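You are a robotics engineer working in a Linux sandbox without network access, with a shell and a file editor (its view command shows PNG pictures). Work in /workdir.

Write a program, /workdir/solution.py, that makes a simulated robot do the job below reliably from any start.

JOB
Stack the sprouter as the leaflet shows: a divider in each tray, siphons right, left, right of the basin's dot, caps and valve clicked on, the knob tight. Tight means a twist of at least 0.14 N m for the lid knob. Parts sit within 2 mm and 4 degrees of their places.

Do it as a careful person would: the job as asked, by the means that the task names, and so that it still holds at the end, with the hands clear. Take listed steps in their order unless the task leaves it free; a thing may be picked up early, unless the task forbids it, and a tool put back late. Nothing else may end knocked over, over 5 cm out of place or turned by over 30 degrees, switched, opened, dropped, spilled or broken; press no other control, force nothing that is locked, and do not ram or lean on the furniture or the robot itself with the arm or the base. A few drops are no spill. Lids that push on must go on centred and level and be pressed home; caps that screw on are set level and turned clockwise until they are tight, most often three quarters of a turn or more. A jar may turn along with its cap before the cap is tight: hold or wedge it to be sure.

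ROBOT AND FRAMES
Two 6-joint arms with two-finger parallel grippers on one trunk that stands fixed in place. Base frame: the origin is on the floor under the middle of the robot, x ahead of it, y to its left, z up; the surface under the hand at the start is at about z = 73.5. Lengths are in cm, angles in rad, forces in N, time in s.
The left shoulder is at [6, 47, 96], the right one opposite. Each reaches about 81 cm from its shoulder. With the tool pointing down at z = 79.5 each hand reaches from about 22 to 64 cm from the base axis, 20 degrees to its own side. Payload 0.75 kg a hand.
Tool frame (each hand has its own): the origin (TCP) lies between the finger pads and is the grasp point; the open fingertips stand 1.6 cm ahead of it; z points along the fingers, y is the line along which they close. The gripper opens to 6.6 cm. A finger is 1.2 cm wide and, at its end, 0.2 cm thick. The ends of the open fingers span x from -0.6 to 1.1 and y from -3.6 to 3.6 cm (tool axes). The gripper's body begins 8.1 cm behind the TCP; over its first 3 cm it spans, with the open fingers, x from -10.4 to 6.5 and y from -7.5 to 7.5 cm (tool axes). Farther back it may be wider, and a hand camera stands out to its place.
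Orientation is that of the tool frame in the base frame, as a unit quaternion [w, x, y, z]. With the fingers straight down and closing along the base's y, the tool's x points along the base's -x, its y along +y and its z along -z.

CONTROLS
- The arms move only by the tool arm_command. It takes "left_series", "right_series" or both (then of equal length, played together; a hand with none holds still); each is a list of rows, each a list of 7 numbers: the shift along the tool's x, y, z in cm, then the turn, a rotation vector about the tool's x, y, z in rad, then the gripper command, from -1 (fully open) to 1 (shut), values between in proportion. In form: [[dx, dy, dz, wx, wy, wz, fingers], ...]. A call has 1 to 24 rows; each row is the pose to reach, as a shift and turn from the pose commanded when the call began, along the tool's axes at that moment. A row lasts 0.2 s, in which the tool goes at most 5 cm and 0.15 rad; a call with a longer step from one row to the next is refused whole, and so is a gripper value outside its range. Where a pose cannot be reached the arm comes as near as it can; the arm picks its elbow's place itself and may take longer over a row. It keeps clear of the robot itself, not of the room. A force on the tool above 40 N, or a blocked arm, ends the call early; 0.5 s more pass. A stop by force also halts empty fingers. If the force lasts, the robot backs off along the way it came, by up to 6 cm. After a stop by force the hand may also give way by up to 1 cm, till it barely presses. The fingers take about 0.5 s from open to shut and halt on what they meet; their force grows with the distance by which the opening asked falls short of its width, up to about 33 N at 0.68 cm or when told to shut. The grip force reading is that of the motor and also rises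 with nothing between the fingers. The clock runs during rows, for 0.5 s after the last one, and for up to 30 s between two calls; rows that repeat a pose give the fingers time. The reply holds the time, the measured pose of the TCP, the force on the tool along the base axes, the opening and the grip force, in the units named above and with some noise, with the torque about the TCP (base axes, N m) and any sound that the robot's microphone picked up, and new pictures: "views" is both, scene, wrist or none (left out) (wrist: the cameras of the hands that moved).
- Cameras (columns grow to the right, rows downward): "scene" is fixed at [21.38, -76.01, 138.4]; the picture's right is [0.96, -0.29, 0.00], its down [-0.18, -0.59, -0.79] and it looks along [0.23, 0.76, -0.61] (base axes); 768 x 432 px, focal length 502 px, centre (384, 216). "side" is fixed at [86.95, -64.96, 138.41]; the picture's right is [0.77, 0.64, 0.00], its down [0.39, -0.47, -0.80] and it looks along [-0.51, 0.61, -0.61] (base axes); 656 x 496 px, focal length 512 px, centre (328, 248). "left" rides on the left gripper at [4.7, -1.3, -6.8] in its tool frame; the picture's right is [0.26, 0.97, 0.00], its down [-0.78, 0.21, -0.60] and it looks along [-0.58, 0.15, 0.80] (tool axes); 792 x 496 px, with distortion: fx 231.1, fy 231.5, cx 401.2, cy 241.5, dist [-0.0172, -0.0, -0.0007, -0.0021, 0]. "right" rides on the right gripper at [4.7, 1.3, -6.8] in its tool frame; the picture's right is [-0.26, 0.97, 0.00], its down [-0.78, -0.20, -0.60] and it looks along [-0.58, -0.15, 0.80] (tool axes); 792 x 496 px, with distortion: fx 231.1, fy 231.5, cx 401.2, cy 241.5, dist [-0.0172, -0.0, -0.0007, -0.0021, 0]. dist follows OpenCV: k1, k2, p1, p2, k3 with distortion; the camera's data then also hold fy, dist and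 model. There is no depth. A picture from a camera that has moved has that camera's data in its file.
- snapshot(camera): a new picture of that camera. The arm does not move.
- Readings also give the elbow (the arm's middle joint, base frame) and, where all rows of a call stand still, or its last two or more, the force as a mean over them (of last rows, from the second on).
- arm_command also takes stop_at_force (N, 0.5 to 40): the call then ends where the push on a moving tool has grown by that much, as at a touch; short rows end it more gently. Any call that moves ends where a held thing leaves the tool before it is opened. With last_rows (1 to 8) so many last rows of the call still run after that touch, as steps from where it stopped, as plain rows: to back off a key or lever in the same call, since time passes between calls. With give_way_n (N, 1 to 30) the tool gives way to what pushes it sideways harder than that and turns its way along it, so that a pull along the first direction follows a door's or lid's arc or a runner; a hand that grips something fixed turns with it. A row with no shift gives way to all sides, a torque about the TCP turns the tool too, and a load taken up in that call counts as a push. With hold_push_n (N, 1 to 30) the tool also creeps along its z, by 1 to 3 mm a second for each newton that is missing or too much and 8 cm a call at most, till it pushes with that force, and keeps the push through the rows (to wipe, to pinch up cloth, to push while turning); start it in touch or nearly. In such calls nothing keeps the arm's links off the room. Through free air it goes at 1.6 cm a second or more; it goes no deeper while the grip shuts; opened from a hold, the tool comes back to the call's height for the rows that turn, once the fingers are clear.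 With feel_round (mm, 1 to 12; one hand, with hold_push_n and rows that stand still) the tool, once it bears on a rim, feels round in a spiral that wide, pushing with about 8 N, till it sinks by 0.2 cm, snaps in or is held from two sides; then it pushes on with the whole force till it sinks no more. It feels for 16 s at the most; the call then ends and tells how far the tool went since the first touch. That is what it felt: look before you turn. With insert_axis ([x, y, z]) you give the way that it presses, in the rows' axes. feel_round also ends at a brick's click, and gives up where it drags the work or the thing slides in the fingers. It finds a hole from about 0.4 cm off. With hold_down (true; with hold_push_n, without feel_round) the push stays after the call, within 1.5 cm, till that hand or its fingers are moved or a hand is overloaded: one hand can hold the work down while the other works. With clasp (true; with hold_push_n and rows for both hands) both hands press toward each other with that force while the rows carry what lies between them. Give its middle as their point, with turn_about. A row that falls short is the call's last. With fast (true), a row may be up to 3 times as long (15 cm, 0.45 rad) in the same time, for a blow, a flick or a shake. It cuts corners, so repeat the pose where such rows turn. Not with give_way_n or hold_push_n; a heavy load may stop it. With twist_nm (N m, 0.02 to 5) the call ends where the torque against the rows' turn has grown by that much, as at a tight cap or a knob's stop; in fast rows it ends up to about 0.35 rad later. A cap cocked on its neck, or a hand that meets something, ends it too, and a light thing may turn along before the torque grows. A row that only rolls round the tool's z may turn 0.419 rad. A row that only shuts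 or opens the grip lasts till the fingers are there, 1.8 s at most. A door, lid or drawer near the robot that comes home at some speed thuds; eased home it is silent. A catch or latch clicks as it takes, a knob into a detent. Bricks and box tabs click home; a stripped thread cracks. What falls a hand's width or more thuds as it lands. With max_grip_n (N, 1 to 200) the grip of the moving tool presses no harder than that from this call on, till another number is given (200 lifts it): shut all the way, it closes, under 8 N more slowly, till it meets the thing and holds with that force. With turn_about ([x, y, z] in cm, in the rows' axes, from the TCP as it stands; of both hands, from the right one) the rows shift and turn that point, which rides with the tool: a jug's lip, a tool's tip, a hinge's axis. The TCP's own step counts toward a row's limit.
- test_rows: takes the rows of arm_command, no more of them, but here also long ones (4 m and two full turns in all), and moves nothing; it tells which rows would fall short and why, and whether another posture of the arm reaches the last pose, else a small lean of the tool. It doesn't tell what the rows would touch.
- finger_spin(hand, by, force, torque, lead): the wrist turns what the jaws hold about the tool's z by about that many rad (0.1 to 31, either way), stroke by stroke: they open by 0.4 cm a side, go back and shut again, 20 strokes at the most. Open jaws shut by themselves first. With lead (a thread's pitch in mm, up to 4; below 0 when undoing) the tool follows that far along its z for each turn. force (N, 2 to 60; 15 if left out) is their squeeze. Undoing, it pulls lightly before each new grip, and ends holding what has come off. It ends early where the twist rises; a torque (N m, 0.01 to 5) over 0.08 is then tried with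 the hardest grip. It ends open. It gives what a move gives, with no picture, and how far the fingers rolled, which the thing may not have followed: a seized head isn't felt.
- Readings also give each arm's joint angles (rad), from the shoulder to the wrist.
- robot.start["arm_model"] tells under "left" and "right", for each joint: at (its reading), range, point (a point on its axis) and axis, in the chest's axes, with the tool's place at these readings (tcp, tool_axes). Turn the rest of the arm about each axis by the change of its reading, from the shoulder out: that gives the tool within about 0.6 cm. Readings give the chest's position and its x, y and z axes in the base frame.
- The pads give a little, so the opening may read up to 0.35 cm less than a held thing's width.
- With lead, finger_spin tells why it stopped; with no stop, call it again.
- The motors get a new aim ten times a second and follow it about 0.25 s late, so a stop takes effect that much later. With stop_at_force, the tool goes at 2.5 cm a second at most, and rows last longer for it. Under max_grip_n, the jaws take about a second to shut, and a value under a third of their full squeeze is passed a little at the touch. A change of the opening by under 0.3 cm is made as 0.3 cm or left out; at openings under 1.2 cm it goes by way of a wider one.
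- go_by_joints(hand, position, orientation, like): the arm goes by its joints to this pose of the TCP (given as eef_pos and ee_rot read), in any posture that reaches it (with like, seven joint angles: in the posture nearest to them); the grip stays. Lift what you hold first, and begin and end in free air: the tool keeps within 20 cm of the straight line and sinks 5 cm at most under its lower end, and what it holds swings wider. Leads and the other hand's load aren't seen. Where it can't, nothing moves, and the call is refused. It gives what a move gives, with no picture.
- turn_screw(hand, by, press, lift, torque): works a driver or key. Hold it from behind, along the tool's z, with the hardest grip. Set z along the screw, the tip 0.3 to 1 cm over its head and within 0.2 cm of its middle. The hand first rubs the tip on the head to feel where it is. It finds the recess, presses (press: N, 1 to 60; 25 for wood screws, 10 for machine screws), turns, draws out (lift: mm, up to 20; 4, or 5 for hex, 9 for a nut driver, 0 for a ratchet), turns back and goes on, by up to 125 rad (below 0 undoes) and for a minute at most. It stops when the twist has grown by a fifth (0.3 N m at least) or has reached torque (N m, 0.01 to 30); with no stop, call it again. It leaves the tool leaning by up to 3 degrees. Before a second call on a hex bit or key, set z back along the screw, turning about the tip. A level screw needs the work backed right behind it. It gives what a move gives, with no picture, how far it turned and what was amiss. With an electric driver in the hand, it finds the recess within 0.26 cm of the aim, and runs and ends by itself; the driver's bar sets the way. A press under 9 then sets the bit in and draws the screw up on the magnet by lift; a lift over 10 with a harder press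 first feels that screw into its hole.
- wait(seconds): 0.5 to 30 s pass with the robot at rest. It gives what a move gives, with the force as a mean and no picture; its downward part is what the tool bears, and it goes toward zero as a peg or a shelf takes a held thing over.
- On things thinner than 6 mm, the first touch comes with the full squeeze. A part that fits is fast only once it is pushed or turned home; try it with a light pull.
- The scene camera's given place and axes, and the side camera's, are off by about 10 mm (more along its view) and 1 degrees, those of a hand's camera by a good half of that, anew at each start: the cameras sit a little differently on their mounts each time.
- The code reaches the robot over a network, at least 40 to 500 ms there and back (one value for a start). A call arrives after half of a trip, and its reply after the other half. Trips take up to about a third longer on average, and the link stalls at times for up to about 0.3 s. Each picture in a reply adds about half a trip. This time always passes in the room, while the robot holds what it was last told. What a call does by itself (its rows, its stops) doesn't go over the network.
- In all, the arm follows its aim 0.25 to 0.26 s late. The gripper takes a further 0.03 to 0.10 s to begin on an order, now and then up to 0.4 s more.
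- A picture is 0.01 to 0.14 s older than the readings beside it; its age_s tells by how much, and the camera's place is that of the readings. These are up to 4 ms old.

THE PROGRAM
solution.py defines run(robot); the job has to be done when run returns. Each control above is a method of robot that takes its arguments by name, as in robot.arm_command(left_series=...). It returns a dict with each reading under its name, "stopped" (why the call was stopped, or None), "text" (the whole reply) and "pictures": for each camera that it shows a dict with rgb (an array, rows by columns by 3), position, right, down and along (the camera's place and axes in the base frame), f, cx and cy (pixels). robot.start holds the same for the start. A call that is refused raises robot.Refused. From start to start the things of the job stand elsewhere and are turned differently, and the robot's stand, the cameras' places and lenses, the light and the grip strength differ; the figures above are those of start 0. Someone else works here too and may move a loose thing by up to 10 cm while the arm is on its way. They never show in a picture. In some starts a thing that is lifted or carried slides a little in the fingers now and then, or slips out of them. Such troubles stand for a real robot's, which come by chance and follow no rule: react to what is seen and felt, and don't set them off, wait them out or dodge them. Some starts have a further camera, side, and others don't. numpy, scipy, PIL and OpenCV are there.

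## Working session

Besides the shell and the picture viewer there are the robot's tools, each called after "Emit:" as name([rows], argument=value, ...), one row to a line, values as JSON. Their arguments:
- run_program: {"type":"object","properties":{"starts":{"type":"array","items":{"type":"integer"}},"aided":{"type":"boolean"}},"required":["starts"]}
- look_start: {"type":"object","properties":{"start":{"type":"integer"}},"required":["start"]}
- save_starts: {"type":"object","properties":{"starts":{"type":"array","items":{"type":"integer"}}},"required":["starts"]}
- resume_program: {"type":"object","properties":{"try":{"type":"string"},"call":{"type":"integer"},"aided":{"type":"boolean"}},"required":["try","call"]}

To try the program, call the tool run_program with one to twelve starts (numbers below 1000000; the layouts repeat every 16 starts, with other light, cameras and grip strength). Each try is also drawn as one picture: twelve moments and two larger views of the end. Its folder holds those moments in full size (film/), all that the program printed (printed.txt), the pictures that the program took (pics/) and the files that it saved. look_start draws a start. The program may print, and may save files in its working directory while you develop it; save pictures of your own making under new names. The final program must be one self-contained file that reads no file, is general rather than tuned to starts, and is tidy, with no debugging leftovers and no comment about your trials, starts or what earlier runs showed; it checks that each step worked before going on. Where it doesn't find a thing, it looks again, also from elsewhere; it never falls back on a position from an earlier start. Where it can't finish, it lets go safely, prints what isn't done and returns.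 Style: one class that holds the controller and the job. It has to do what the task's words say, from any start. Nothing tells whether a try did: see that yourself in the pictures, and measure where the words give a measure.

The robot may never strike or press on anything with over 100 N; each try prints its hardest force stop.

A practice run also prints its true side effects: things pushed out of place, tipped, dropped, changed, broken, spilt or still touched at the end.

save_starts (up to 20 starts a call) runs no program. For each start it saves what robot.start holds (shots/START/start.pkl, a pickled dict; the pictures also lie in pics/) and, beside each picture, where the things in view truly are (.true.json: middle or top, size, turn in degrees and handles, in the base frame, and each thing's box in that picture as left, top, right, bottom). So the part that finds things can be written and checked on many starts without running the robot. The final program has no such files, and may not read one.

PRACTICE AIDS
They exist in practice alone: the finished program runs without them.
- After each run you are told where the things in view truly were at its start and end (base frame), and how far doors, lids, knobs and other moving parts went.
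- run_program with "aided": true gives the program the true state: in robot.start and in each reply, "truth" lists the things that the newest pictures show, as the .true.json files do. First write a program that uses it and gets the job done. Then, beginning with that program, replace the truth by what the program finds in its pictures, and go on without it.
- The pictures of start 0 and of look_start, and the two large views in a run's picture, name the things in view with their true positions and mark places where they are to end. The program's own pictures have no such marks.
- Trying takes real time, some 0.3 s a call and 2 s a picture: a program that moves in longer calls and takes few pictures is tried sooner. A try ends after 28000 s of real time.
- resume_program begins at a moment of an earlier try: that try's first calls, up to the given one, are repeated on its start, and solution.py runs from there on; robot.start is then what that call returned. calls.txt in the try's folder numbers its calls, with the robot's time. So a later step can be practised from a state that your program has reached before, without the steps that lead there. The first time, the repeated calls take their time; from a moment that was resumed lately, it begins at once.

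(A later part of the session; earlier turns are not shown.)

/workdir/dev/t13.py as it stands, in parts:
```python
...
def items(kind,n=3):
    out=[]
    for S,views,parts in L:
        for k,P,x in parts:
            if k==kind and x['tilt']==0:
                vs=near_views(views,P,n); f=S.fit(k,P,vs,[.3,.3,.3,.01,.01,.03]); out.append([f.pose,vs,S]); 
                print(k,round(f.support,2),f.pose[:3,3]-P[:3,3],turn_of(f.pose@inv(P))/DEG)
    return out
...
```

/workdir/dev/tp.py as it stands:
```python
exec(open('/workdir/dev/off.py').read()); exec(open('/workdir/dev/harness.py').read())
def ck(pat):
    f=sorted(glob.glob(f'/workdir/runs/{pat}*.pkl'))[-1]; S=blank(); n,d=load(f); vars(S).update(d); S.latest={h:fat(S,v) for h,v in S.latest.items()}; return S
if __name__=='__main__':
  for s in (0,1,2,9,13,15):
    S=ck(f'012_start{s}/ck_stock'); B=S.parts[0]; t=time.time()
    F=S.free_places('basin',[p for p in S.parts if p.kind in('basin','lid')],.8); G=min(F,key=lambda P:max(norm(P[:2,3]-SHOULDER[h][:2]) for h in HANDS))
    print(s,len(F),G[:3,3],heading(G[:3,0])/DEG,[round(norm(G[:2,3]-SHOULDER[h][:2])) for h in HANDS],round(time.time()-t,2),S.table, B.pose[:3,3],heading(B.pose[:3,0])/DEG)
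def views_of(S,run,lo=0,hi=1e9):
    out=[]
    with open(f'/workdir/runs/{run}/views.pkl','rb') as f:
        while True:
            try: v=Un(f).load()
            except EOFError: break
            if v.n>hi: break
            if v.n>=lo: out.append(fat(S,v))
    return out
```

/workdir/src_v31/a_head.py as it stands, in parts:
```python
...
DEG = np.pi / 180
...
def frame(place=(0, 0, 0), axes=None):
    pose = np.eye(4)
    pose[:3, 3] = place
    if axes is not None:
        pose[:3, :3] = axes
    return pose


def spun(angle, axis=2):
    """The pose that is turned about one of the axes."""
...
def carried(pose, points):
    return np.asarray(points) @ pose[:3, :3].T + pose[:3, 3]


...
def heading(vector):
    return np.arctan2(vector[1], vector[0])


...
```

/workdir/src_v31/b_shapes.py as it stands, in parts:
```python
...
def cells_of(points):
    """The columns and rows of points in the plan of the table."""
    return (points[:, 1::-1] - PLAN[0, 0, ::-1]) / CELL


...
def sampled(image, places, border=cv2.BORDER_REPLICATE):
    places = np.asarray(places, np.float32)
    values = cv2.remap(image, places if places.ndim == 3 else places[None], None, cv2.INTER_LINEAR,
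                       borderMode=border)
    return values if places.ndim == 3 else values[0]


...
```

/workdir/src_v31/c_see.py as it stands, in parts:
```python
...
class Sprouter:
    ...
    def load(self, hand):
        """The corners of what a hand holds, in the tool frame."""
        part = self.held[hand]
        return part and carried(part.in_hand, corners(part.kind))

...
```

Emit:
run_program(starts=[82,83,84,85,87,88,90,92,93,96,97,102], aided=true)

```text
start 82: the program ran to its end; ended at 1293 s after 527 calls; force stops 0; side effects: none; picture: runs/032_start82/film.png
truly, at the start (base frame, cm): sprouter basin middle [51.8, -0.3, 75.5], turned -100.0 degrees; seed tray middle [42.7, 23.2, 76.3], turned -87.0 degrees; tray divider middle [56.0, -36.4, 75.6], turned -91.0 degrees; seed tray middle [38.4, 45.6, 76.1], turned 48.0 degrees; tray divider middle [56.0, -39.9, 75.6], turned -91.0 degrees; seed tray middle [57.6, 24.1, 76.3], turned -87.0 degrees; tray divider middle [55.9, -43.4, 75.6], turned -91.0 degrees; water tank middle [56.8, 38.6, 76.8], turned -87.0 degrees; sprouter lid middle [56.1, -16.1, 75.8], turned 179.0 degrees; siphon cap middle [45.2, -22.8, 75.5], turned -91.0 degrees; siphon cap middle [45.2, -27.8, 75.5], turned -91.0 degrees; siphon cap middle [45.1, -32.8, 75.5], turned -91.0 degrees; drip valve middle [31.1, -29.3, 74.5], turned -159.0 degrees; lid knob middle [35.3, -39.8, 75.9], turned 40.0 degrees; sprouter parts board middle [49.6, -32.8, 74.4], turned -91.0 degrees
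truly, at the end (base frame, cm): sprouter basin middle [37.2, -2.6, 75.5], turned -92.0 degrees; seed tray middle [37.2, -2.6, 78.8], turned -92.0 degrees; tray divider middle [37.2, -2.6, 78.7], turned -92.0 degrees; seed tray middle [37.2, -2.6, 85.0], turned -93.0 degrees; tray divider middle [37.2, -2.6, 81.8], turned 87.0 degrees; seed tray middle [37.2, -2.6, 81.9], turned 87.0 degrees; tray divider middle [37.2, -2.6, 84.9], turned 86.0 degrees; water tank middle [37.2, -2.6, 88.6], turned 86.0 degrees; sprouter lid middle [37.2, -2.6, 92.0], turned 176.0 degrees; siphon cap middle [37.1, -5.4, 78.6], turned -61.0 degrees; siphon cap middle [37.3, 0.2, 81.7], turned 146.0 degrees; siphon cap middle [37.0, -5.4, 84.8], turned -64.0 degrees; drip valve middle [37.2, -2.6, 88.3], turned -151.0 degrees; lid knob middle [37.2, -2.6, 94.1], turned -55.0 degrees; sprouter parts board middle [49.6, -32.9, 74.4], turned -91.0 degrees; sprouter parts board middle [49.7, 30.9, 74.0], turned -87.0 degrees
Mishap: the arm was stopped
Mishap: the tank is not where it was

start 83: the program ran to its end; ended at 1130 s after 536 calls; force stops 0; side effects: none; picture: runs/032_start83/film.png
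truly, at the start (base frame, cm): sprouter basin middle [48.7, -5.6, 75.5], turned -106.0 degrees; seed tray middle [41.6, 18.9, 76.3], turned -81.0 degrees; tray divider middle [53.4, -36.9, 75.6], turned -85.0 degrees; seed tray middle [38.9, 34.7, 76.3], turned 93.0 degrees; tray divider middle [53.7, -40.4, 75.6], turned -85.0 degrees; seed tray middle [56.4, 21.2, 76.3], turned -81.0 degrees; tray divider middle [54.0, -43.9, 75.6], turned -85.0 degrees; water tank middle [54.7, 43.5, 76.6], turned -113.0 degrees; sprouter lid middle [57.9, -28.3, 76.1], turned -83.0 degrees; siphon cap middle [41.2, -24.4, 75.5], turned -85.0 degrees; siphon cap middle [41.7, -29.4, 75.5], turned -85.0 degrees; siphon cap middle [39.5, -33.9, 75.3], turned -139.0 degrees; drip valve middle [31.2, -29.8, 75.5], turned -154.0 degrees; lid knob middle [35.9, -42.6, 75.9], turned -66.0 degrees; sprouter parts board middle [46.6, -34.0, 74.4], turned -85.0 degrees; sprouter parts board middle [47.9, 27.3, 74.0], turned -81.0 degrees
truly, at the end (base frame, cm): sprouter basin middle [33.5, -1.9, 75.5], turned -93.0 degrees; seed tray middle [33.5, -1.8, 78.8], turned -93.0 degrees; tray divider middle [33.6, -1.8, 78.7], turned -93.0 degrees; seed tray middle [33.6, -1.8, 85.0], turned -93.0 degrees; tray divider middle [33.6, -1.8, 81.8], turned -93.0 degrees; seed tray middle [33.6, -1.8, 81.9], turned 87.0 degrees; tray divider middle [33.7, -1.7, 84.9], turned -93.0 degrees; water tank middle [33.6, -1.8, 88.6], turned 176.0 degrees; sprouter lid middle [33.6, -1.8, 92.0], turned -4.0 degrees; siphon cap middle [33.4, -4.6, 78.6], turned -118.0 degrees; siphon cap middle [33.7, 1.0, 81.7], turned -119.0 degrees; siphon cap middle [33.5, -4.6, 84.8], turned 50.0 degrees; drip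 valve middle [33.6, -1.8, 88.3], turned 120.0 degrees; lid knob middle [33.6, -1.8, 94.1], turned -161.0 degrees; sprouter parts board middle [46.6, -34.0, 74.4], turned -85.0 degrees; sprouter parts board middle [47.9, 27.3, 74.0], turned -81.0 degrees

start 84: the program ran to its end; ended at 1095 s after 498 calls; force stops 0; side effects: none; picture: runs/032_start84/film.png
truly, at the start (base frame, cm): sprouter basin middle [46.1, 2.2, 75.5], turned -79.0 degrees; seed tray middle [40.3, 25.3, 76.3], turned -86.0 degrees; tray divider middle [52.0, -30.5, 75.6], turned -94.0 degrees; seed tray middle [34.9, 47.2, 76.1], turned 5.0 degrees; tray divider middle [51.8, -33.9, 75.6], turned -94.0 degrees; seed tray middle [55.2, 26.3, 76.3], turned -86.0 degrees; tray divider middle [51.5, -37.4, 75.6], turned -94.0 degrees; water tank middle [55.3, 44.5, 76.8], turned 30.0 degrees; sprouter lid middle [50.4, -21.3, 76.1], turned -178.0 degrees; siphon cap middle [42.1, -16.2, 75.5], turned -94.0 degrees; siphon cap middle [41.7, -21.2, 75.5], turned -94.0 degrees; siphon cap middle [41.3, -26.1, 75.5], turned -94.0 degrees; drip valve middle [37.7, -13.2, 75.5], turned -173.0 degrees; lid knob middle [37.0, -25.6, 75.9], turned 166.0 degrees; sprouter parts board middle [45.8, -26.5, 74.4], turned -94.0 degrees; sprouter parts board middle [47.3, 33.1, 74.0], turned -86.0 degrees
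truly, at the end (base frame, cm): sprouter basin middle [33.6, -1.8, 75.5], turned -89.0 degrees; seed tray middle [33.6, -1.8, 78.8], turned -89.0 degrees; tray divider middle [33.6, -1.8, 78.7], turned 91.0 degrees; seed tray middle [33.5, -1.8, 85.0], turned -89.0 degrees; tray divider middle [33.6, -1.7, 81.8], turned 91.0 degrees; seed tray middle [33.6, -1.8, 81.9], turned 91.0 degrees; tray divider middle [33.6, -1.8, 84.9], turned 90.0 degrees; water tank middle [33.6, -1.8, 88.6], turned -180.0 degrees; sprouter lid middle [33.6, -1.9, 92.0], turned -180.0 degrees; siphon cap middle [33.6, -4.6, 78.6], turned -122.0 degrees; siphon cap middle [33.6, 1.0, 81.7], turned 57.0 degrees; siphon cap middle [33.6, -4.6, 84.8], turned -124.0 degrees; drip valve middle [33.6, -1.8, 88.3], turned -4.0 degrees; lid knob middle [33.6, -1.9, 94.1], turned -42.0 degrees; sprouter parts board middle [47.3, 33.1, 74.0], turned -86.0 degrees; sprouter parts board middle [45.8, -26.5, 74.4], turned -94.0 degrees

start 85: the program ran to its end; ended at 1268 s after 511 calls; force stops 0; side effects: none; picture: runs/032_start85/film.png
truly, at the start (base frame, cm): sprouter basin middle [47.7, -7.5, 75.5], turned -89.0 degrees; seed tray middle [36.9, 19.9, 76.3], turned -94.0 degrees; tray divider middle [52.6, -40.0, 75.6], turned -87.0 degrees; seed tray middle [36.5, 42.9, 76.1], turned -17.0 degrees; tray divider middle [52.8, -43.5, 75.6], turned -87.0 degrees; seed tray middle [51.9, 18.8, 76.3], turned -94.0 degrees; tray divider middle [53.0, -47.0, 75.6], turned -87.0 degrees; water tank middle [56.8, 38.6, 76.8], turned -77.0 degrees; sprouter lid middle [51.9, -23.4, 76.1], turned -148.0 degrees; siphon cap middle [37.0, -26.2, 75.3], turned -145.0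 degrees; siphon cap middle [40.1, -30.9, 75.3], turned 11.0 degrees; siphon cap middle [41.5, -37.0, 75.5], turned -87.0 degrees; drip valve middle [35.1, -29.8, 75.9], turned -87.0 degrees; lid knob middle [34.0, -43.8, 75.9], turned 47.0 degrees; sprouter parts board middle [46.0, -36.8, 74.4], turned -87.0 degrees; sprouter parts board middle [45.0, 26.6, 74.0], turned -94.0 degrees
truly, at the end (base frame, cm): sprouter basin middle [33.2, -2.2, 75.5], turned -93.0 degrees; seed tray middle [33.3, -2.2, 78.8], turned -93.0 degrees; seed tray middle [33.2, -2.3, 85.0], turned -93.0 degrees; tray divider middle [33.3, -2.2, 81.8], turned -93.0 degrees; seed tray middle [33.3, -2.3, 81.9], turned 87.0 degrees; tray divider middle [33.3, -2.3, 84.9], turned -93.0 degrees; water tank middle [33.2, -2.3, 88.6], turned 176.0 degrees; sprouter lid middle [33.2, -2.3, 92.0], turned -94.0 degrees; siphon cap middle [33.1, -5.1, 84.8], turned -75.0 degrees; siphon cap middle [33.1, -5.0, 78.6], turned 94.0 degrees; drip valve middle [33.2, -2.3, 88.3], turned -62.0 degrees; lid knob middle [33.2, -2.3, 94.1], turned 47.0 degrees; sprouter parts board middle [46.0, -36.8, 74.4], turned -87.0 degrees; sprouter parts board middle [45.0, 26.6, 74.0], turned -94.0 degrees

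start 87: the program ran to its end; ended at 1265 s after 548 calls; force stops 0; side effects: none; picture: runs/032_start87/film.png
truly, at the start (base frame, cm): sprouter basin middle [47.4, -1.1, 75.5], turned -90.0 degrees; seed tray middle [37.7, 24.4, 76.3], turned -94.0 degrees; tray divider middle [52.5, -35.5, 75.6], turned -90.0 degrees; seed tray middle [35.7, 47.3, 76.1], turned 156.0 degrees; tray divider middle [52.5, -39.0, 75.6], turned -90.0 degrees; seed tray middle [52.7, 23.4, 76.3], turned -94.0 degrees; tray divider middle [52.5, -42.5, 75.6], turned -90.0 degrees; water tank middle [56.2, 45.1, 76.7], turned 141.0 degrees; sprouter lid middle [55.5, -17.1, 76.0], turned 135.0 degrees; siphon cap middle [41.5, -22.0, 75.5], turned -90.0 degrees; siphon cap middle [41.5, -27.0, 75.5], turned -90.0 degrees; siphon cap middle [42.0, -35.2, 75.3], turned 13.0 degrees; drip valve middle [32.6, -22.2, 75.5], turned -138.0 degrees; lid knob middle [32.9, -34.2, 75.9], turned -81.0 degrees; sprouter parts board middle [46.0, -32.0, 74.4], turned -90.0 degrees; sprouter parts board middle [45.7, 31.2, 74.0], turned -94.0 degrees
truly, at the end (base frame, cm): sprouter basin middle [32.6, -2.0, 75.5], turned -92.0 degrees; seed tray middle [32.6, -1.9, 78.8], turned -92.0 degrees; tray divider middle [32.7, -1.9, 78.7], turned -92.0 degrees; seed tray middle [32.7, -1.9, 85.0], turned -92.0 degrees; tray divider middle [32.7, -1.8, 81.8], turned -92.0 degrees; seed tray middle [32.7, -1.9, 81.9], turned 88.0 degrees; tray divider middle [32.7, -1.9, 84.9], turned -92.0 degrees; water tank middle [32.7, -1.9, 88.6], turned 177.0 degrees; sprouter lid middle [32.7, -1.9, 92.0], turned 177.0 degrees; siphon cap middle [32.5, -4.7, 78.6], turned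 -61.0 degrees; siphon cap middle [32.8, 0.9, 81.7], turned -152.0 degrees; siphon cap middle [32.6, -4.7, 84.8], turned 62.0 degrees; drip valve middle [32.7, -1.9, 88.3], turned 73.0 degrees; lid knob middle [32.7, -1.9, 94.1], turned -144.0 degrees; sprouter parts board middle [45.7, 31.2, 74.0], turned -94.0 degrees; sprouter parts board middle [46.0, -32.0, 74.4], turned -90.0 degrees

start 88: the program ran to its end; ended at 1270 s after 542 calls; force stops 0; side effects: none; picture: runs/032_start88/film.png
truly, at the start (base frame, cm): sprouter basin middle [52.5, 8.9, 75.5], turned -92.0 degrees; seed tray middle [45.1, 31.4, 76.3], turned -77.0 degrees; tray divider middle [55.4, -22.4, 75.6], turned -86.0 degrees; seed tray middle [41.8, 45.6, 76.3], turned -77.0 degrees; tray divider middle [55.6, -25.8, 75.6], turned -86.0 degrees; seed tray middle [59.7, 34.9, 76.3], turned -77.0 degrees; tray divider middle [55.8, -29.3, 75.6], turned -86.0 degrees; water tank middle [58.4, 54.6, 76.8], turned 153.0 degrees; sprouter lid middle [59.4, -7.0, 76.1], turned 110.0 degrees; siphon cap middle [43.8, -6.8, 75.3], turned 5.0 degrees; siphon cap middle [43.8, -14.6, 75.5], turned -86.0 degrees; siphon cap middle [44.1, -19.6, 75.5], turned -86.0 degrees; drip valve middle [33.4, -15.8, 75.5], turned -151.0 degrees; lid knob middle [38.6, -19.4, 75.9], turned -112.0 degrees; sprouter parts board middle [48.6, -19.3, 74.4], turned -86.0 degrees; sprouter parts board middle [50.8, 40.3, 74.0], turned -77.0 degrees
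truly, at the end (base frame, cm): sprouter basin middle [37.5, 3.5, 75.5], turned -90.0 degrees; seed tray middle [37.5, 3.5, 78.8], turned -90.0 degrees; tray divider middle [37.5, 3.5, 78.7], turned -90.0 degrees; seed tray middle [37.5, 3.6, 85.0], turned -90.0 degrees; tray divider middle [37.6, 3.6, 81.8], turned -90.0 degrees; seed tray middle [37.5, 3.6, 81.9], turned 90.0 degrees; tray divider middle [37.6, 3.6, 84.9], turned -90.0 degrees; water tank middle [37.6, 3.6, 88.6], turned 179.0 degrees; sprouter lid middle [37.6, 3.6, 92.0], turned 179.0 degrees; siphon cap middle [37.5, 0.8, 84.8], turned 117.0 degrees; siphon cap middle [37.5, 0.7, 78.6], turned 96.0 degrees; siphon cap middle [37.5, 6.4, 81.7], turned -56.0 degrees; drip valve middle [37.6, 3.6, 88.3], turned 161.0 degrees; lid knob middle [37.6, 3.6, 94.1], turned 36.0 degrees; sprouter parts board middle [50.8, 40.3, 74.0], turned -77.0 degrees; sprouter parts board middle [48.6, -19.3, 74.4], turned -86.0 degrees

start 90: the program ran to its end; ended at 1270 s after 535 calls; force stops 0; side effects: none; picture: runs/032_start90/film.png
truly, at the start (base frame, cm): sprouter basin middle [48.5, -0.9, 75.5], turned -117.0 degrees; seed tray middle [39.3, 18.7, 76.3], turned -81.0 degrees; tray divider middle [50.0, -36.7, 75.6], turned -92.0 degrees; seed tray middle [39.1, 38.5, 76.3], turned -84.0 degrees; tray divider middle [49.9, -40.2, 75.6], turned -92.0 degrees; seed tray middle [54.1, 21.0, 76.3], turned -81.0 degrees; tray divider middle [49.8, -43.7, 75.6], turned -92.0 degrees; water tank middle [54.7, 37.3, 76.8], turned 124.0 degrees; sprouter lid middle [48.2, -26.6, 76.1], turned -174.0 degrees; siphon cap middle [38.4, -20.5, 75.3], turned 42.0 degrees;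 siphon cap middle [38.3, -28.3, 75.3], turned -96.0 degrees; siphon cap middle [39.1, -32.9, 75.5], turned -92.0 degrees; drip valve middle [34.4, -20.9, 75.5], turned -44.0 degrees; lid knob middle [29.6, -34.2, 75.9], turned 85.0 degrees; sprouter parts board middle [43.6, -33.1, 74.4], turned -92.0 degrees; sprouter parts board middle [45.5, 27.1, 74.0], turned -81.0 degrees
truly, at the end (base frame, cm): sprouter basin middle [33.7, -2.3, 75.5], turned -93.0 degrees; seed tray middle [33.7, -2.2, 78.8], turned -93.0 degrees; tray divider middle [33.8, -2.2, 78.7], turned 87.0 degrees; seed tray middle [33.8, -2.2, 85.0], turned -94.0 degrees; tray divider middle [33.8, -2.2, 81.8], turned 87.0 degrees; seed tray middle [33.8, -2.2, 81.9], turned 87.0 degrees; tray divider middle [33.8, -2.2, 84.9], turned 86.0 degrees; water tank middle [33.8, -2.2, 88.6], turned 86.0 degrees; sprouter lid middle [33.8, -2.2, 92.0], turned 176.0 degrees; siphon cap middle [33.6, -5.0, 84.8], turned -69.0 degrees; siphon cap middle [33.6, -5.0, 78.6], turned 94.0 degrees; siphon cap middle [33.9, 0.6, 81.7], turned 114.0 degrees; drip valve middle [33.8, -2.2, 88.3], turned 7.0 degrees; lid knob middle [33.8, -2.2, 94.1], turned -100.0 degrees; sprouter parts board middle [43.6, -33.1, 74.4], turned -92.0 degrees; sprouter parts board middle [45.5, 27.1, 74.0], turned -81.0 degrees

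start 92: the program ran to its end; ended at 1215 s after 493 calls; force stops 0; side effects: none; picture: runs/032_start92/film.png
truly, at the start (base frame, cm): sprouter basin middle [48.5, 2.2, 75.5], turned -86.0 degrees; seed tray middle [40.1, 25.9, 76.3], turned -88.0 degrees; tray divider middle [52.3, -33.0, 75.6], turned -87.0 degrees; seed tray middle [39.3, 44.1, 76.3], turned 126.0 degrees; tray divider middle [52.5, -36.5, 75.6], turned -87.0 degrees; seed tray middle [55.1, 26.4, 76.3], turned -88.0 degrees; tray divider middle [52.7, -40.0, 75.6], turned -87.0 degrees; water tank middle [62.9, 42.0, 76.7], turned 162.0 degrees; sprouter lid middle [55.2, -22.4, 76.1], turned 82.0 degrees; siphon cap middle [40.5, -20.2, 75.5], turned -87.0 degrees; siphon cap middle [40.8, -25.2, 75.5], turned -87.0 degrees; siphon cap middle [41.1, -30.2, 75.5], turned -87.0 degrees; drip valve middle [27.4, -25.3, 74.5], turned -180.0 degrees; lid knob middle [38.1, -37.8, 75.9], turned 59.0 degrees; sprouter parts board middle [45.6, -29.9, 74.4], turned -87.0 degrees
truly, at the end (base frame, cm): sprouter basin middle [32.9, -1.8, 75.5], turned -88.0 degrees; seed tray middle [32.9, -1.8, 78.8], turned -89.0 degrees; tray divider middle [32.9, -1.8, 78.7], turned 91.0 degrees; seed tray middle [33.0, -1.7, 85.0], turned -89.0 degrees; tray divider middle [33.0, -1.7, 81.8], turned 91.0 degrees; seed tray middle [32.9, -1.8, 81.9], turned 91.0 degrees; tray divider middle [33.0, -1.7, 84.9], turned 91.0 degrees; water tank middle [33.0, -1.7, 88.6], turned 91.0 degrees; sprouter lid middle [33.0, -1.7, 92.0], turned 0.0 degrees; siphon cap middle [33.0, -4.5, 84.8], turned -56.0 degrees; drip valve middle [33.0, -1.7, 88.3], turned -33.0 degrees;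 lid knob middle [33.0, -1.7, 94.1], turned -176.0 degrees; sprouter parts board middle [47.3, 33.4, 74.0], turned -88.0 degrees; sprouter parts board middle [45.6, -29.9, 74.4], turned -87.0 degrees

start 93: the program ran to its end; ended at 1154 s after 551 calls; force stops 0; side effects: none; picture: runs/032_start93/film.png
truly, at the start (base frame, cm): sprouter basin middle [49.2, 14.8, 75.5], turned -93.0 degrees; seed tray middle [38.1, 38.8, 76.3], turned -99.0 degrees; tray divider middle [52.1, -21.2, 75.6], turned -92.0 degrees; seed tray middle [40.4, 61.3, 76.1], turned -158.0 degrees; tray divider middle [52.0, -24.7, 75.6], turned -92.0 degrees; seed tray middle [52.9, 36.4, 76.3], turned -99.0 degrees; tray divider middle [51.9, -28.2, 75.6], turned -92.0 degrees; water tank middle [60.2, 56.1, 76.8], turned -14.0 degrees; sprouter lid middle [52.4, -1.8, 75.9], turned -13.0 degrees; siphon cap middle [41.5, -7.3, 75.5], turned -92.0 degrees; siphon cap middle [41.0, -13.9, 75.3], turned 179.0 degrees; siphon cap middle [41.2, -17.3, 75.5], turned -92.0 degrees; drip valve middle [37.0, -10.2, 75.5], turned 91.0 degrees; lid knob middle [35.6, -25.1, 75.9], turned -89.0 degrees; sprouter parts board middle [45.7, -17.5, 74.4], turned -92.0 degrees; sprouter parts board middle [46.6, 44.8, 74.0], turned -99.0 degrees
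truly, at the end (base frame, cm): sprouter basin middle [32.7, 4.0, 75.5], turned -90.0 degrees; seed tray middle [32.8, 4.1, 78.8], turned -90.0 degrees; tray divider middle [32.8, 4.1, 78.7], turned -90.0 degrees; seed tray middle [32.8, 4.1, 85.0], turned -91.0 degrees; tray divider middle [32.8, 4.1, 81.8], turned -90.0 degrees; seed tray middle [32.8, 4.1, 81.9], turned 90.0 degrees; tray divider middle [32.8, 4.1, 84.9], turned -91.0 degrees; water tank middle [32.8, 4.1, 88.6], turned 89.0 degrees; sprouter lid middle [32.8, 4.1, 92.0], turned -1.0 degrees; siphon cap middle [32.8, 1.3, 78.6], turned -62.0 degrees; siphon cap middle [32.8, 1.3, 84.8], turned -117.0 degrees; siphon cap middle [32.8, 6.9, 81.7], turned 146.0 degrees; drip valve middle [32.8, 4.1, 88.3], turned 160.0 degrees; lid knob middle [32.8, 4.1, 94.1], turned 153.0 degrees; sprouter parts board middle [46.6, 44.8, 74.0], turned -99.0 degrees; sprouter parts board middle [45.7, -17.5, 74.4], turned -92.0 degrees
Mishap: the cap is not where it was

start 96: the program ran to its end; ended at 1287 s after 580 calls; force stops 0; side effects: none; picture: runs/032_start96/film.png
truly, at the start (base frame, cm): sprouter basin middle [49.9, 3.4, 75.5], turned -93.0 degrees; seed tray middle [35.9, 29.8, 76.3], turned -94.0 degrees; tray divider middle [51.9, -33.9, 75.6], turned -94.0 degrees; seed tray middle [35.9, 51.3, 76.2], turned 57.0 degrees; tray divider middle [51.7, -37.3, 75.6], turned -94.0 degrees; seed tray middle [50.8, 28.7, 76.3], turned -94.0 degrees; tray divider middle [51.4, -40.8, 75.6], turned -94.0 degrees; water tank middle [52.0, 43.2, 76.8], turned -94.0 degrees; sprouter lid middle [34.9, 0.1, 75.1], turned 86.0 degrees; siphon cap middle [39.6, -21.3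, 75.3], turned 9.0 degrees; siphon cap middle [41.6, -24.6, 75.5], turned -94.0 degrees; siphon cap middle [41.2, -29.6, 75.5], turned -94.0 degrees; drip valve middle [29.5, -20.7, 74.5], turned 15.0 degrees; lid knob middle [35.3, -27.6, 75.9], turned 51.0 degrees; sprouter parts board middle [45.7, -29.9, 74.4], turned -94.0 degrees; sprouter parts board middle [43.9, 36.5, 74.0], turned -94.0 degrees
truly, at the end (base frame, cm): sprouter basin middle [33.0, -2.1, 75.5], turned -88.0 degrees; seed tray middle [33.1, -2.1, 78.8], turned -88.0 degrees; tray divider middle [33.1, -2.0, 78.7], turned 92.0 degrees; seed tray middle [33.1, -2.0, 85.0], turned -89.0 degrees; tray divider middle [33.1, -2.0, 81.8], turned 91.0 degrees; seed tray middle [33.1, -2.0, 81.9], turned 91.0 degrees; tray divider middle [33.2, -2.0, 84.9], turned 91.0 degrees; water tank middle [33.1, -2.0, 88.6], turned -179.0 degrees; sprouter lid middle [33.1, -2.0, 92.0], turned 90.0 degrees; siphon cap middle [33.2, -4.9, 78.6], turned 120.0 degrees; siphon cap middle [33.0, 0.8, 81.7], turned 29.0 degrees; siphon cap middle [33.2, -4.8, 84.8], turned -133.0 degrees; drip valve middle [33.1, -2.0, 88.3], turned 79.0 degrees; lid knob middle [33.1, -2.0, 94.1], turned 172.0 degrees; sprouter parts board middle [43.9, 36.5, 74.0], turned -94.0 degrees; sprouter parts board middle [45.7, -29.9, 74.4], turned -94.0 degrees
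Mishap: the tray is not where it was

start 97: the program ran to its end; ended at 1195 s after 527 calls; force stops 0; side effects: none; picture: runs/032_start97/film.png
truly, at the start (base frame, cm): sprouter basin middle [49.1, 14.9, 75.5], turned -78.0 degrees; seed tray middle [40.3, 35.4, 76.3], turned -86.0 degrees; tray divider middle [50.6, -20.5, 75.6], turned -92.0 degrees; seed tray middle [38.4, 51.4, 76.3], turned 87.0 degrees; tray divider middle [50.5, -24.0, 75.6], turned -92.0 degrees; seed tray middle [55.2, 36.5, 76.3], turned -86.0 degrees; tray divider middle [50.4, -27.5, 75.6], turned -92.0 degrees; water tank middle [56.2, 58.8, 76.6], turned 123.0 degrees; sprouter lid middle [49.7, -9.7, 76.1], turned -72.0 degrees; siphon cap middle [40.0, -6.7, 75.5], turned -92.0 degrees; siphon cap middle [39.8, -11.7, 75.5], turned -92.0 degrees; siphon cap middle [39.7, -16.7, 75.5], turned -92.0 degrees; drip valve middle [32.1, -11.7, 75.5], turned 146.0 degrees; lid knob middle [34.2, -17.0, 75.9], turned -3.0 degrees; sprouter parts board middle [44.2, -16.9, 74.4], turned -92.0 degrees; sprouter parts board middle [47.2, 43.2, 74.0], turned -86.0 degrees
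truly, at the end (base frame, cm): sprouter basin middle [35.3, 5.4, 75.5], turned -88.0 degrees; seed tray middle [35.4, 5.4, 78.8], turned -88.0 degrees; tray divider middle [35.4, 5.4, 78.7], turned -88.0 degrees; seed tray middle [35.3, 5.4, 85.0], turned -89.0 degrees; tray divider middle [35.4, 5.5, 81.8], turned -88.0 degrees; seed tray middle [35.4, 5.4, 81.9], turned 92.0 degrees; tray divider middle [35.4, 5.4, 84.9], turned -89.0 degrees; water tank middle [35.3, 5.4, 88.6], turned 1.0 degrees; sprouter lid middle [35.3, 5.4, 92.0], turned -89.0 degrees; siphon cap middle [35.4, 2.6, 78.6], turned -91.0 degrees; siphon cap middle [35.3, 8.2, 81.7], turned 179.0 degrees; siphon cap middle [35.4, 2.6, 84.8], turned 149.0 degrees; drip valve middle [35.3, 5.4, 88.3], turned -78.0 degrees; lid knob middle [35.3, 5.4, 94.1], turned -117.0 degrees; sprouter parts board middle [47.2, 43.2, 74.0], turned -86.0 degrees; sprouter parts board middle [44.2, -16.8, 74.4], turned -91.0 degrees
Mishap: the cap is not where it was

start 102: the program ran to its end; ended at 1324 s after 569 calls; force stops 1, the hardest at 42 N; side effects: none; picture: runs/032_start102/film.png
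truly, at the start (base frame, cm): sprouter basin middle [50.7, -0.7, 75.5], turned -105.0 degrees; seed tray middle [42.2, 22.6, 76.3], turned -91.0 degrees; tray divider middle [58.0, -38.2, 75.6], turned -90.0 degrees; seed tray middle [41.7, 39.9, 76.3], turned -55.0 degrees; tray divider middle [58.0, -41.7, 75.6], turned -90.0 degrees; seed tray middle [57.2, 22.4, 76.3], turned -91.0 degrees; tray divider middle [58.0, -45.2, 75.6], turned -90.0 degrees; water tank middle [61.9, 43.6, 76.7], turned 90.0 degrees; sprouter lid middle [59.7, -22.7, 76.1], turned -137.0 degrees; siphon cap middle [47.0, -24.7, 75.5], turned -90.0 degrees; siphon cap middle [44.0, -28.5, 75.3], turned 99.0 degrees; siphon cap middle [47.0, -34.7, 75.5], turned -90.0 degrees; drip valve middle [34.4, -31.5, 74.5], turned 173.0 degrees; lid knob middle [41.5, -33.9, 75.9], turned 83.0 degrees; sprouter parts board middle [51.5, -34.7, 74.4], turned -90.0 degrees
truly, at the end (base frame, cm): sprouter basin middle [37.1, -3.1, 75.5], turned -92.0 degrees; seed tray middle [37.2, -3.0, 78.8], turned -92.0 degrees; tray divider middle [37.2, -3.0, 78.7], turned -92.0 degrees; seed tray middle [37.2, -3.0, 85.0], turned -92.0 degrees; tray divider middle [37.2, -3.0, 81.8], turned -92.0 degrees; seed tray middle [37.2, -3.0, 81.9], turned 88.0 degrees; tray divider middle [37.3, -3.0, 84.9], turned -92.0 degrees; water tank middle [37.2, -2.9, 88.6], turned -3.0 degrees; sprouter lid middle [37.2, -2.9, 92.0], turned -3.0 degrees; siphon cap middle [37.1, -5.8, 78.6], turned -156.0 degrees; siphon cap middle [37.3, -0.2, 81.7], turned 55.0 degrees; siphon cap middle [37.1, -5.8, 84.8], turned -155.0 degrees; drip valve middle [37.2, -2.9, 88.3], turned -171.0 degrees; lid knob middle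 [37.2, -2.9, 94.1], turned 19.0 degrees; sprouter parts board middle [51.6, -34.7, 74.4], turned -90.0 degrees; sprouter parts board middle [49.8, 29.8, 74.0], turned -91.0 degrees
Mishap: the valve is not where it was
Mishap: the arm was stopped
Mishap: the valve is not where it was
```

```bash
cd /workdir; python3 dev/dv.py 032; grep -B22 -A22 "arm was stopped" runs/032_start102/dbg.txt | cut -c1-230; echo ----; grep -B6 -A8 "arm was stopped" runs/032_start82/dbg.txt | cut -c1-200
```

```text
36 along across z | holdx holdz holdtilt: mean [-0.15  0.02 -1.09  0.26  0.93  0.15] sd [0.89 0.43 0.8  0.58 1.4  1.02]
[[ 1.    0.1   0.18  0.09 -0.11 -0.12]
 [ 0.1   1.   -0.29  0.07 -0.08 -0.23]
 [ 0.18 -0.29  1.   -0.2  -0.15 -0.07]
 [ 0.09  0.07 -0.2   1.    0.08  0.22]
 [-0.11 -0.08 -0.15  0.08  1.    0.77]
 [-0.12 -0.23 -0.07  0.22  0.77  1.  ]]
032_start84 279 r 0 True 1.6 -0.2 -0.0 0.5 0.8 -0.2 True 0.8 -1.2, -2.2, 8.8
58   orient cap 0.21 turned 180
62   fit cap/2 0.42 seen 2.0: -0.5 1 -1.6 0.4
62 GRAB cap right [ 44.3 -29.2  75.1] lean 45 to [ 42.4 -29.2  75.5]
65   fit cap/1 0.53 seen 1.0: -0.3 -1.2 -2.6 0.7
67   miss -0.4 -0.5 0.4 0.1 0 -0.3
69   hold w 1.46 0.24 seen 1.0: 1.3 0 4.3 0 4 0
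71   hold w 1.46 0.52 seen 1.0: 2.8 0 -1.9 0 -6.3 0
79   fit valve/2 0.52 seen 1.5: -0.5 0.1 -2.4 2.3
79   orient valve 0.82 turned 0
81   fit valve/2 0.70 seen 2.0: -0.5 0 0.2 1
81 GRAB valve right [ 34.6 -32.1  74.4] lean 0 to [ 40.8 -40.4  75.5]
83   fit valve/1 0.71 seen 1.0: -0.2 0.1 -0.4 0.3
85 MISHAP Mishap('the valve is not where it was')
90   fit valve/3 0.49 seen 2.0: 0.9 -0.3 0.4 0.4
90   orient valve 0.21 turned 0
90 SEARCH valve True [ 34.7 -32.1  74.4] [ 0.15  0.99 -0.  ] [([34.4, -31.5, 74.5], 90)]
93   fit valve/2 0.55 seen 1.5: -0.8 0.2 -0.6 0.1
93   orient valve 1.18 turned 0
95   fit valve/2 0.66 seen 2.0: 0 0.3 -0.2 0.1
95 GRAB valve right [ 34.6 -32.   74.3] lean 0 to [ 40.8 -40.4  75.5]
97   fit valve/1 0.71 seen 1.0: -0.3 -0.1 0 0.1
99   > stopped in row 3 (right hand): the force on the tool passed its limit at 42 N (the readings are from after the stop)
99 MISHAP Mishap('the arm was stopped')
104   fit valve/2 0.49 seen 1.5: 0 -0.1 0.1 0.1
104   orient valve 1.2 turned 0
106   fit valve/2 0.69 seen 2.0: 0 -0.1 0.5 0.4
106 GRAB valve right [ 34.6 -32.1  74.4] lean 0 to [ 40.8 -40.4  75.5]
108   fit valve/1 0.67 seen 1.0: -0.3 0 -0.7 0.2
110 MISHAP Mishap('the valve is not where it was')
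115   fit valve/3 0.48 seen 2.0: 1 0 0.3 0.3
115   orient valve 0.15 turned 0
115 SEARCH valve True [ 34.7 -32.1  74.4] [ 0.15  0.99 -0.  ] [([34.4, -31.5, 74.5], 90)]
118   fit valve/2 0.52 seen 1.5: -0.9 0.2 -1 0.2
118   orient valve 1.3 turned 0
120   fit valve/2 0.71 seen 2.0: -0.4 -0.3 1 0.3
120 GRAB valve right [ 34.6 -32.1  74.4] lean 0 to [ 40.8 -44.4  75.5]
122   fit valve/1 0.71 seen 1.0: 0.3 0.2 -0.7 0
125   miss 0.5 0 6.2 0.1 0 -0.3
127   hold w 1.86 0.57 seen 0.8: -0.1 0 0 0 1 0
128   hold w 1.86 0.59 seen 0.8: -0.3 0 0.2 0 1.7 0
135   fit valve/2 0.51 seen 1.5: 0.3 0.4 -1.4 1
135   orient valve 0.85 turned 0
137   fit valve/2 0.45 seen 3.0: -0.3 0.4 0.4 0.1
137 GRAB valve right [ 40.9 -44.3  75.4] lean 49 to [ 45.6 -51.6  74.9]
139   fit valve/1 0.49 seen 1.0: -1.4 0.2 -2.2 0.1
----
319   fit tank/1 0.73 seen 0.8: -0.3 -0.1 0 0 0.1 0.1
321   miss 0.8 -0.3 0 0.1 0.2 -0.1
323   hold w 0.2 0.71 seen 0.5: 0.3 0 14.3 0.1 0.1 0.1
326   fit tray/2 0.57 seen 1.3: 0.6 0 0.8 0 0 -0.1
326   hold w 0.2 0.33 seen 0.6: -0.3 0 9.3 0 -2 0.1
327   > heard: thud | stopped in row 6 (left hand): the held thing left the tool
327 MISHAP Mishap('the arm was stopped')
327 MISHAP Mishap('the tank is not where it was')
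333 SEARCH tank True [36.4 -6.1 89.1] [-0. -0.  1.] [([36.8, -5.8, 89.1], 0)]
337   fit tank/2 0.68 seen 2.0: -0.1 1 -0.4 0 0.1 0.2
337 GRAB tank right [36.4 -6.  89.1] lean 0 to [36.8 -2.7 88.7]
339   fit tank/1 0.72 seen 0.7: -0.1 0.2 0.4 0 -0.1 -0.1
340   miss -0.2 0.4 -1.6 0.2 0.1 0
342   hold w 0.2 0.82 seen 0.4: 0.1 0 0 0 -0.2 0.1
344   fit tray/2 0.66 seen 1.9: -0.9 0.1 -1.2 0 0 0.1
```

```bash
cd /workdir; export OMP_NUM_THREADS=1 OPENBLAS_NUM_THREADS=1; cat > /tmp/b.py <<'E'
import glob,numpy as np,collections
for f in sorted(glob.glob('runs/02[4-9]*/dbg.txt')+glob.glob('runs/03[02]*/dbg.txt')):
    H=[];kind=None;drop=False
    def out():
        if kind and (drop or H and abs(sum(h[0] for h in H))>7): print(f.split('/')[1],n,kind,' '.join(f'{a:g}({b})' for a,b in H),'DROP' if drop else '')
    for l in open(f):
        w=l.split()
        if len(w)<2: continue
        if w[1]=='GRAB': out(); kind=w[2]; n=w[0]; H=[]; drop=False
        elif w[1]=='DROP': kind=None
        elif w[1]=='hold': H.append((float(w[9]),w[4]))
        elif 'left the tool' in l or 'thud' in l: drop=True
    out()
E
python3 /tmp/b.py; python3 dev/sv.py runs/032_start102 81,83,90,97,120,122 160
```

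```text
024_start18 261 tray -0.1(0.74) 13.6(0.77) 0.2(0.76) 
024_start18 383 lid -0.3(0.86) DROP
024_start38 123 tray 7(0.67) 0(0.52) 7.7(0.62) 
024_start38 266 tray 0.8(0.66) 6.9(0.68) 0(0.68) 
026_start35 317 tank  DROP
026_start41 311 tray -0.3(0.85) 5.4(0.70) 3.9(0.73) 
027_start49 148 tray 4.2(0.84) 5.5(0.66) 0.1(0.72) 
027_start49 215 tray 0.3(0.79) 7.7(0.56) -0.1(0.74) 
028_start53 366 tank 0.1(0.68) 11.3(0.68) 0(0.69) 
028_start58 391 lid -0.4(0.79) DROP
028_start62 427 tank 0.7(0.73) 0.3(0.74) 6.7(0.70) 
029_start66 236 tray 0.4(0.70) -0.7(0.14) -2.5(0.24) 13.1(0.32) 12.4(0.53) 
029_start73 140 tray 0.5(0.71) 5.6(0.59) 0.1(0.74) 7.9(0.55) 0.4(0.64) 
029_start77 62 cap -6(0.22) -4(0.23) 
029_start81 306 tank 0.1(0.69) 10.7(0.65) 0(0.73) 
030_start72 281 divider -0.2(0.63) 0.7(0.89) DROP
030_start78 162 tray 0.6(0.71) 11.3(0.60) 0.3(0.72) 
030_start94 296 tray  DROP
032_start82 242 tray 0.4(0.75) 14.2(0.66) 0(0.51) 
032_start82 317 tank 14.3(0.71) 9.3(0.33) DROP
032_start87 348 tank 0.3(0.57) 7.4(0.66) -0.2(0.54) 
```

View /workdir/v/a.png

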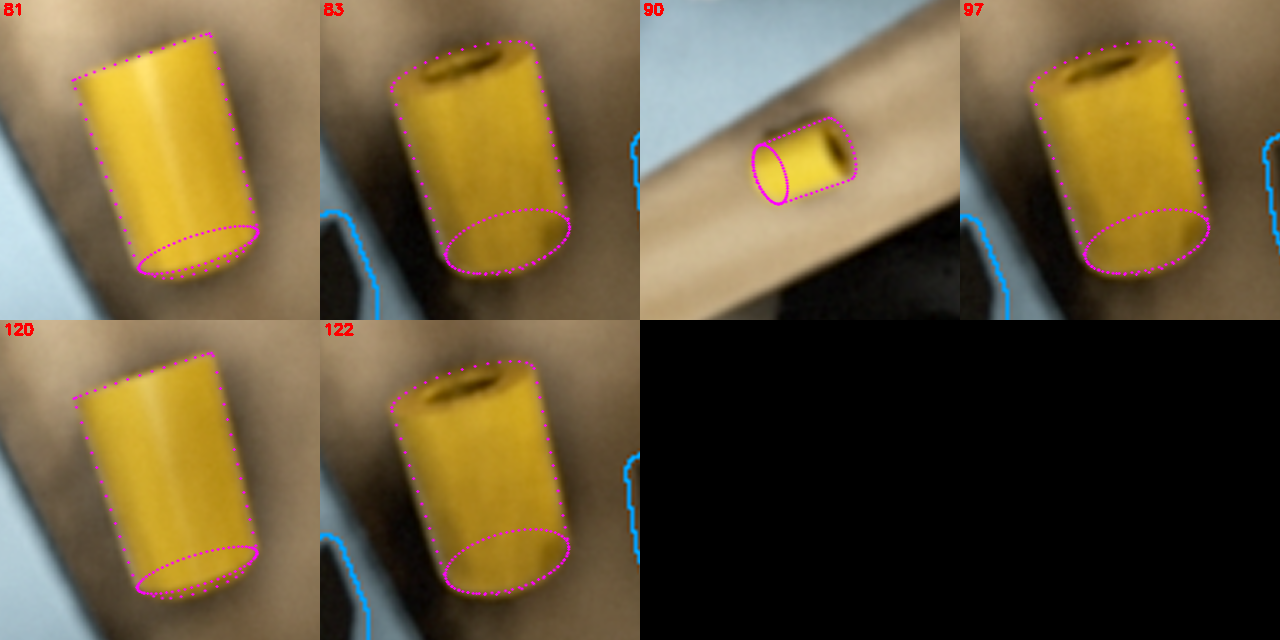

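```bash
cd /workdir; export OMP_NUM_THREADS=1 OPENBLAS_NUM_THREADS=1; python3 - <<'E'
import json
d=json.load(open('shots/6/pics/000_scene.true.json')) if __import__('os').path.exists('shots/6/pics/000_scene.true.json') else None
print([t for t in (d if isinstance(d,list) else d.get('things',d)) if 'board' in str(t)])
E
cat > /tmp/a.py <<'E'
__name__='x'
exec(open('/workdir/dev/tp.py').read())
import re
for d in sorted(glob.glob('runs/032*')+glob.glob('runs/030*')):
    run=d.split('/')[1]; S=ck(run+'/ck_stock')
    V=views_of(S,run,0,41); T={}
    for v in V:
        for t in v.truth or []: T.setdefault((t['name'],round(t['centre'][1]/9) if 'board' in t['name'] else 0),t)
    B=[t for (n,_),t in T.items() if n=='sprouter basin'][0]; P=S.parts[0].pose
    dy=(heading(P[:3,0])-B['yaw']*DEG+np.pi/4)%(np.pi/2)-np.pi/4; W=frame(P[:3,3])@spun(dy)@frame(-np.array(B['centre']))
    out=[]
    for (n,_),t in T.items():
        if 'board' not in n: continue
        Q=W@frame(t['centre'])@spun(t['yaw']*DEG); h=np.array(t['size'][:2])/2; e=[]
        for ax,sg in ((1,-1),(1,1),(0,-1),(0,1)):
            r=np.arange(-3,3,.05); pts=np.zeros((len(r),3)); pts[:,ax]=sg*(h[ax]+r); g=sampled(S.boards,cells_of(carried(Q,pts))); e.append(round(r[g>.5].max(),1) if (g>.5).any() else -9)
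        out.append((t['size'],e))
    print(run,*[f'{s} {" ".join(map(str,e))} |' for s,e in out])
E
python3 /tmp/a.py
```

```text
[{'name': 'sprouter parts board', 'centre': [51.5, -34.7, 74.4], 'size': [27.0, 30.0, 1.8], 'yaw': -90.0, 'tilt': 0, 'foot_top_z': [73.5, 75.3], 'box': [469, 155, 609, 304]}, {'name': 'sprouter parts board', 'centre': [49.8, 29.8, 74.0], 'size': [27.0, 30.0, 1.0], 'yaw': -91.0, 'tilt': 0, 'foot_top_z': [73.5, 74.5], 'box': [137, 161, 283, 311]}]
030_start67 [27.0, 30.0, 1.8] -0.4 0.4 0.7 -0.5 | [27.0, 30.0, 1.0] -0.2 0.1 0.3 -0.3 |
030_start68 [27.0, 30.0, 1.0] -0.5 0.1 0.1 -0.4 | [27.0, 30.0, 1.8] -0.3 -0.2 0.8 -0.6 |
030_start69 [27.0, 30.0, 1.8] -0.8 0.3 0.2 -0.5 | [27.0, 30.0, 1.0] 0.0 -0.5 0.4 -0.6 |
030_start71 [27.0, 30.0, 1.0] -0.2 -0.2 0.4 -0.2 | [27.0, 30.0, 1.8] -0.6 0.4 0.4 -0.7 |
030_start72 [27.0, 30.0, 1.0] -0.5 -0.4 -2.0 -0.4 | [27.0, 30.0, 1.8] -0.5 0.1 0.1 -0.3 |
030_start74 [27.0, 30.0, 1.8] -0.7 0.2 0.5 -0.8 | [27.0, 30.0, 1.0] -0.3 -0.6 -0.3 -0.1 |
030_start76 [27.0, 30.0, 1.0] -0.2 -0.3 0.6 -0.2 | [27.0, 30.0, 1.8] -0.6 0.7 0.3 -0.2 |
030_start78 [27.0, 30.0, 1.0] -0.3 0.2 0.0 -0.2 | [27.0, 30.0, 1.8] -0.6 0.6 0.8 -0.3 |
030_start79 [27.0, 30.0, 1.0] -0.1 -0.2 0.2 -0.2 | [27.0, 30.0, 1.8] -0.4 0.4 0.4 -0.3 |
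030_start89 [27.0, 30.0, 1.0] -0.4 0.4 0.7 -0.4 | [27.0, 30.0, 1.8] -0.0 -0.0 0.4 -0.5 |
030_start94 [27.0, 30.0, 1.0] -0.4 -0.1 0.2 -0.1 | [27.0, 30.0, 1.8] -0.6 0.2 0.7 -0.6 |
030_start95 [27.0, 30.0, 1.0] -0.1 -0.1 -0.1 -0.3 | [27.0, 30.0, 1.8] -0.5 0.5 0.5 -0.3 |
032_start102 [27.0, 30.0, 1.0] -0.5 0.4 0.3 -0.2 | [27.0, 30.0, 1.8] -0.0 -0.1 0.4 -0.4 |
032_start82 [27.0, 30.0, 1.0] -0.6 -9 0.5 -0.4 | [27.0, 30.0, 1.8] 0.0 -0.5 0.3 -0.5 |
032_start83 [27.0, 30.0, 1.8] -0.5 0.1 0.4 -0.6 | [27.0, 30.0, 1.0] -0.2 0.0 0.0 -0.4 |
032_start84 [27.0, 30.0, 1.0] -0.5 0.4 0.6 0.0 | [27.0, 30.0, 1.8] 0.1 -0.1 0.6 -0.4 |
032_start85 [27.0, 30.0, 1.8] -0.7 0.6 0.2 -0.1 | [27.0, 30.0, 1.0] 0.1 -0.2 0.8 -0.3 |
032_start87 [27.0, 30.0, 1.0] -0.2 -0.2 0.1 -0.7 | [27.0, 30.0, 1.8] -0.9 -0.0 0.4 -0.8 |
032_start88 [27.0, 30.0, 1.0] -0.3 0.2 0.5 -0.2 | [27.0, 30.0, 1.8] -0.5 0.5 0.3 -0.5 |
032_start90 [27.0, 30.0, 1.8] -0.3 0.3 0.6 -0.5 | [27.0, 30.0, 1.0] -0.3 -0.3 -0.2 -0.2 |
032_start92 [27.0, 30.0, 1.0] -0.3 -0.1 0.6 -0.1 | [27.0, 30.0, 1.8] -0.9 0.4 0.2 -0.5 |
032_start93 [27.0, 30.0, 1.0] -0.3 0.1 0.6 -0.7 | [27.0, 30.0, 1.8] 0.1 -0.2 0.5 -0.4 |
032_start96 [27.0, 30.0, 1.0] 0.4 -9 0.1 0.0 | [27.0, 30.0, 1.8] -0.2 0.2 0.5 -0.3 |
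032_start97 [27.0, 30.0, 1.0] -0.5 0.1 0.5 -0.5 | [27.0, 30.0, 1.8] -0.5 0.4 0.7 -0.6 |
```

```bash
cd /workdir; export OMP_NUM_THREADS=1 OPENBLAS_NUM_THREADS=1; cat > /tmp/a.py <<'E'
__name__='x'
exec(open('/workdir/dev/tp.py').read())
R=[]
for d in sorted(glob.glob('runs/032*')+glob.glob('runs/030*')+glob.glob('runs/02[789]*')):
    M={m[0]:m for m in load(d+'/moves.pkl')}
    for l in open(d+'/dbg.txt'):
        w=l.split()
        if len(w)>2 and w[1]=='GRAB': kind=w[2]; on=True
        if len(w)>2 and w[1]=='fit' and w[2].endswith('/1') and int(w[0])+1 in M:
            n=int(w[0]); z=M[n+1][8][2]
            R.append((z,d[5:],n,kind,M[n+2][8][2] if n+2 in M else None))
Z=np.array([r[0] for r in R]); print(len(Z),np.percentile(Z,[1,10,50,90,99]),(Z>3).sum())
for r in sorted(R,key=lambda r:-r[0])[:14]: print(*r)
E
python3 /tmp/a.py
```

```text
1429 [-3.4  -1.5   0.1   1.72  3.97] 35
6.9 032_start102 97 valve 8.6
6.5 030_start78 529 knob -1.7
6.3 030_start94 570 knob 4.3
6.3 032_start102 108 valve 7.7
6.1 032_start102 83 valve 7.6
5.6 032_start102 122 valve 6.8
5.5 027_start39 447 knob 1.6
5.5 027_start54 84 valve 6.7
5.3 029_start86 83 valve 6.6
5.2 029_start70 84 valve 6.3
4.8 028_start53 533 knob -2.1
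4.3 032_start102 467 knob -1.3
4.1 028_start60 464 knob -1.8
4.1 028_start62 606 knob 0.6
```

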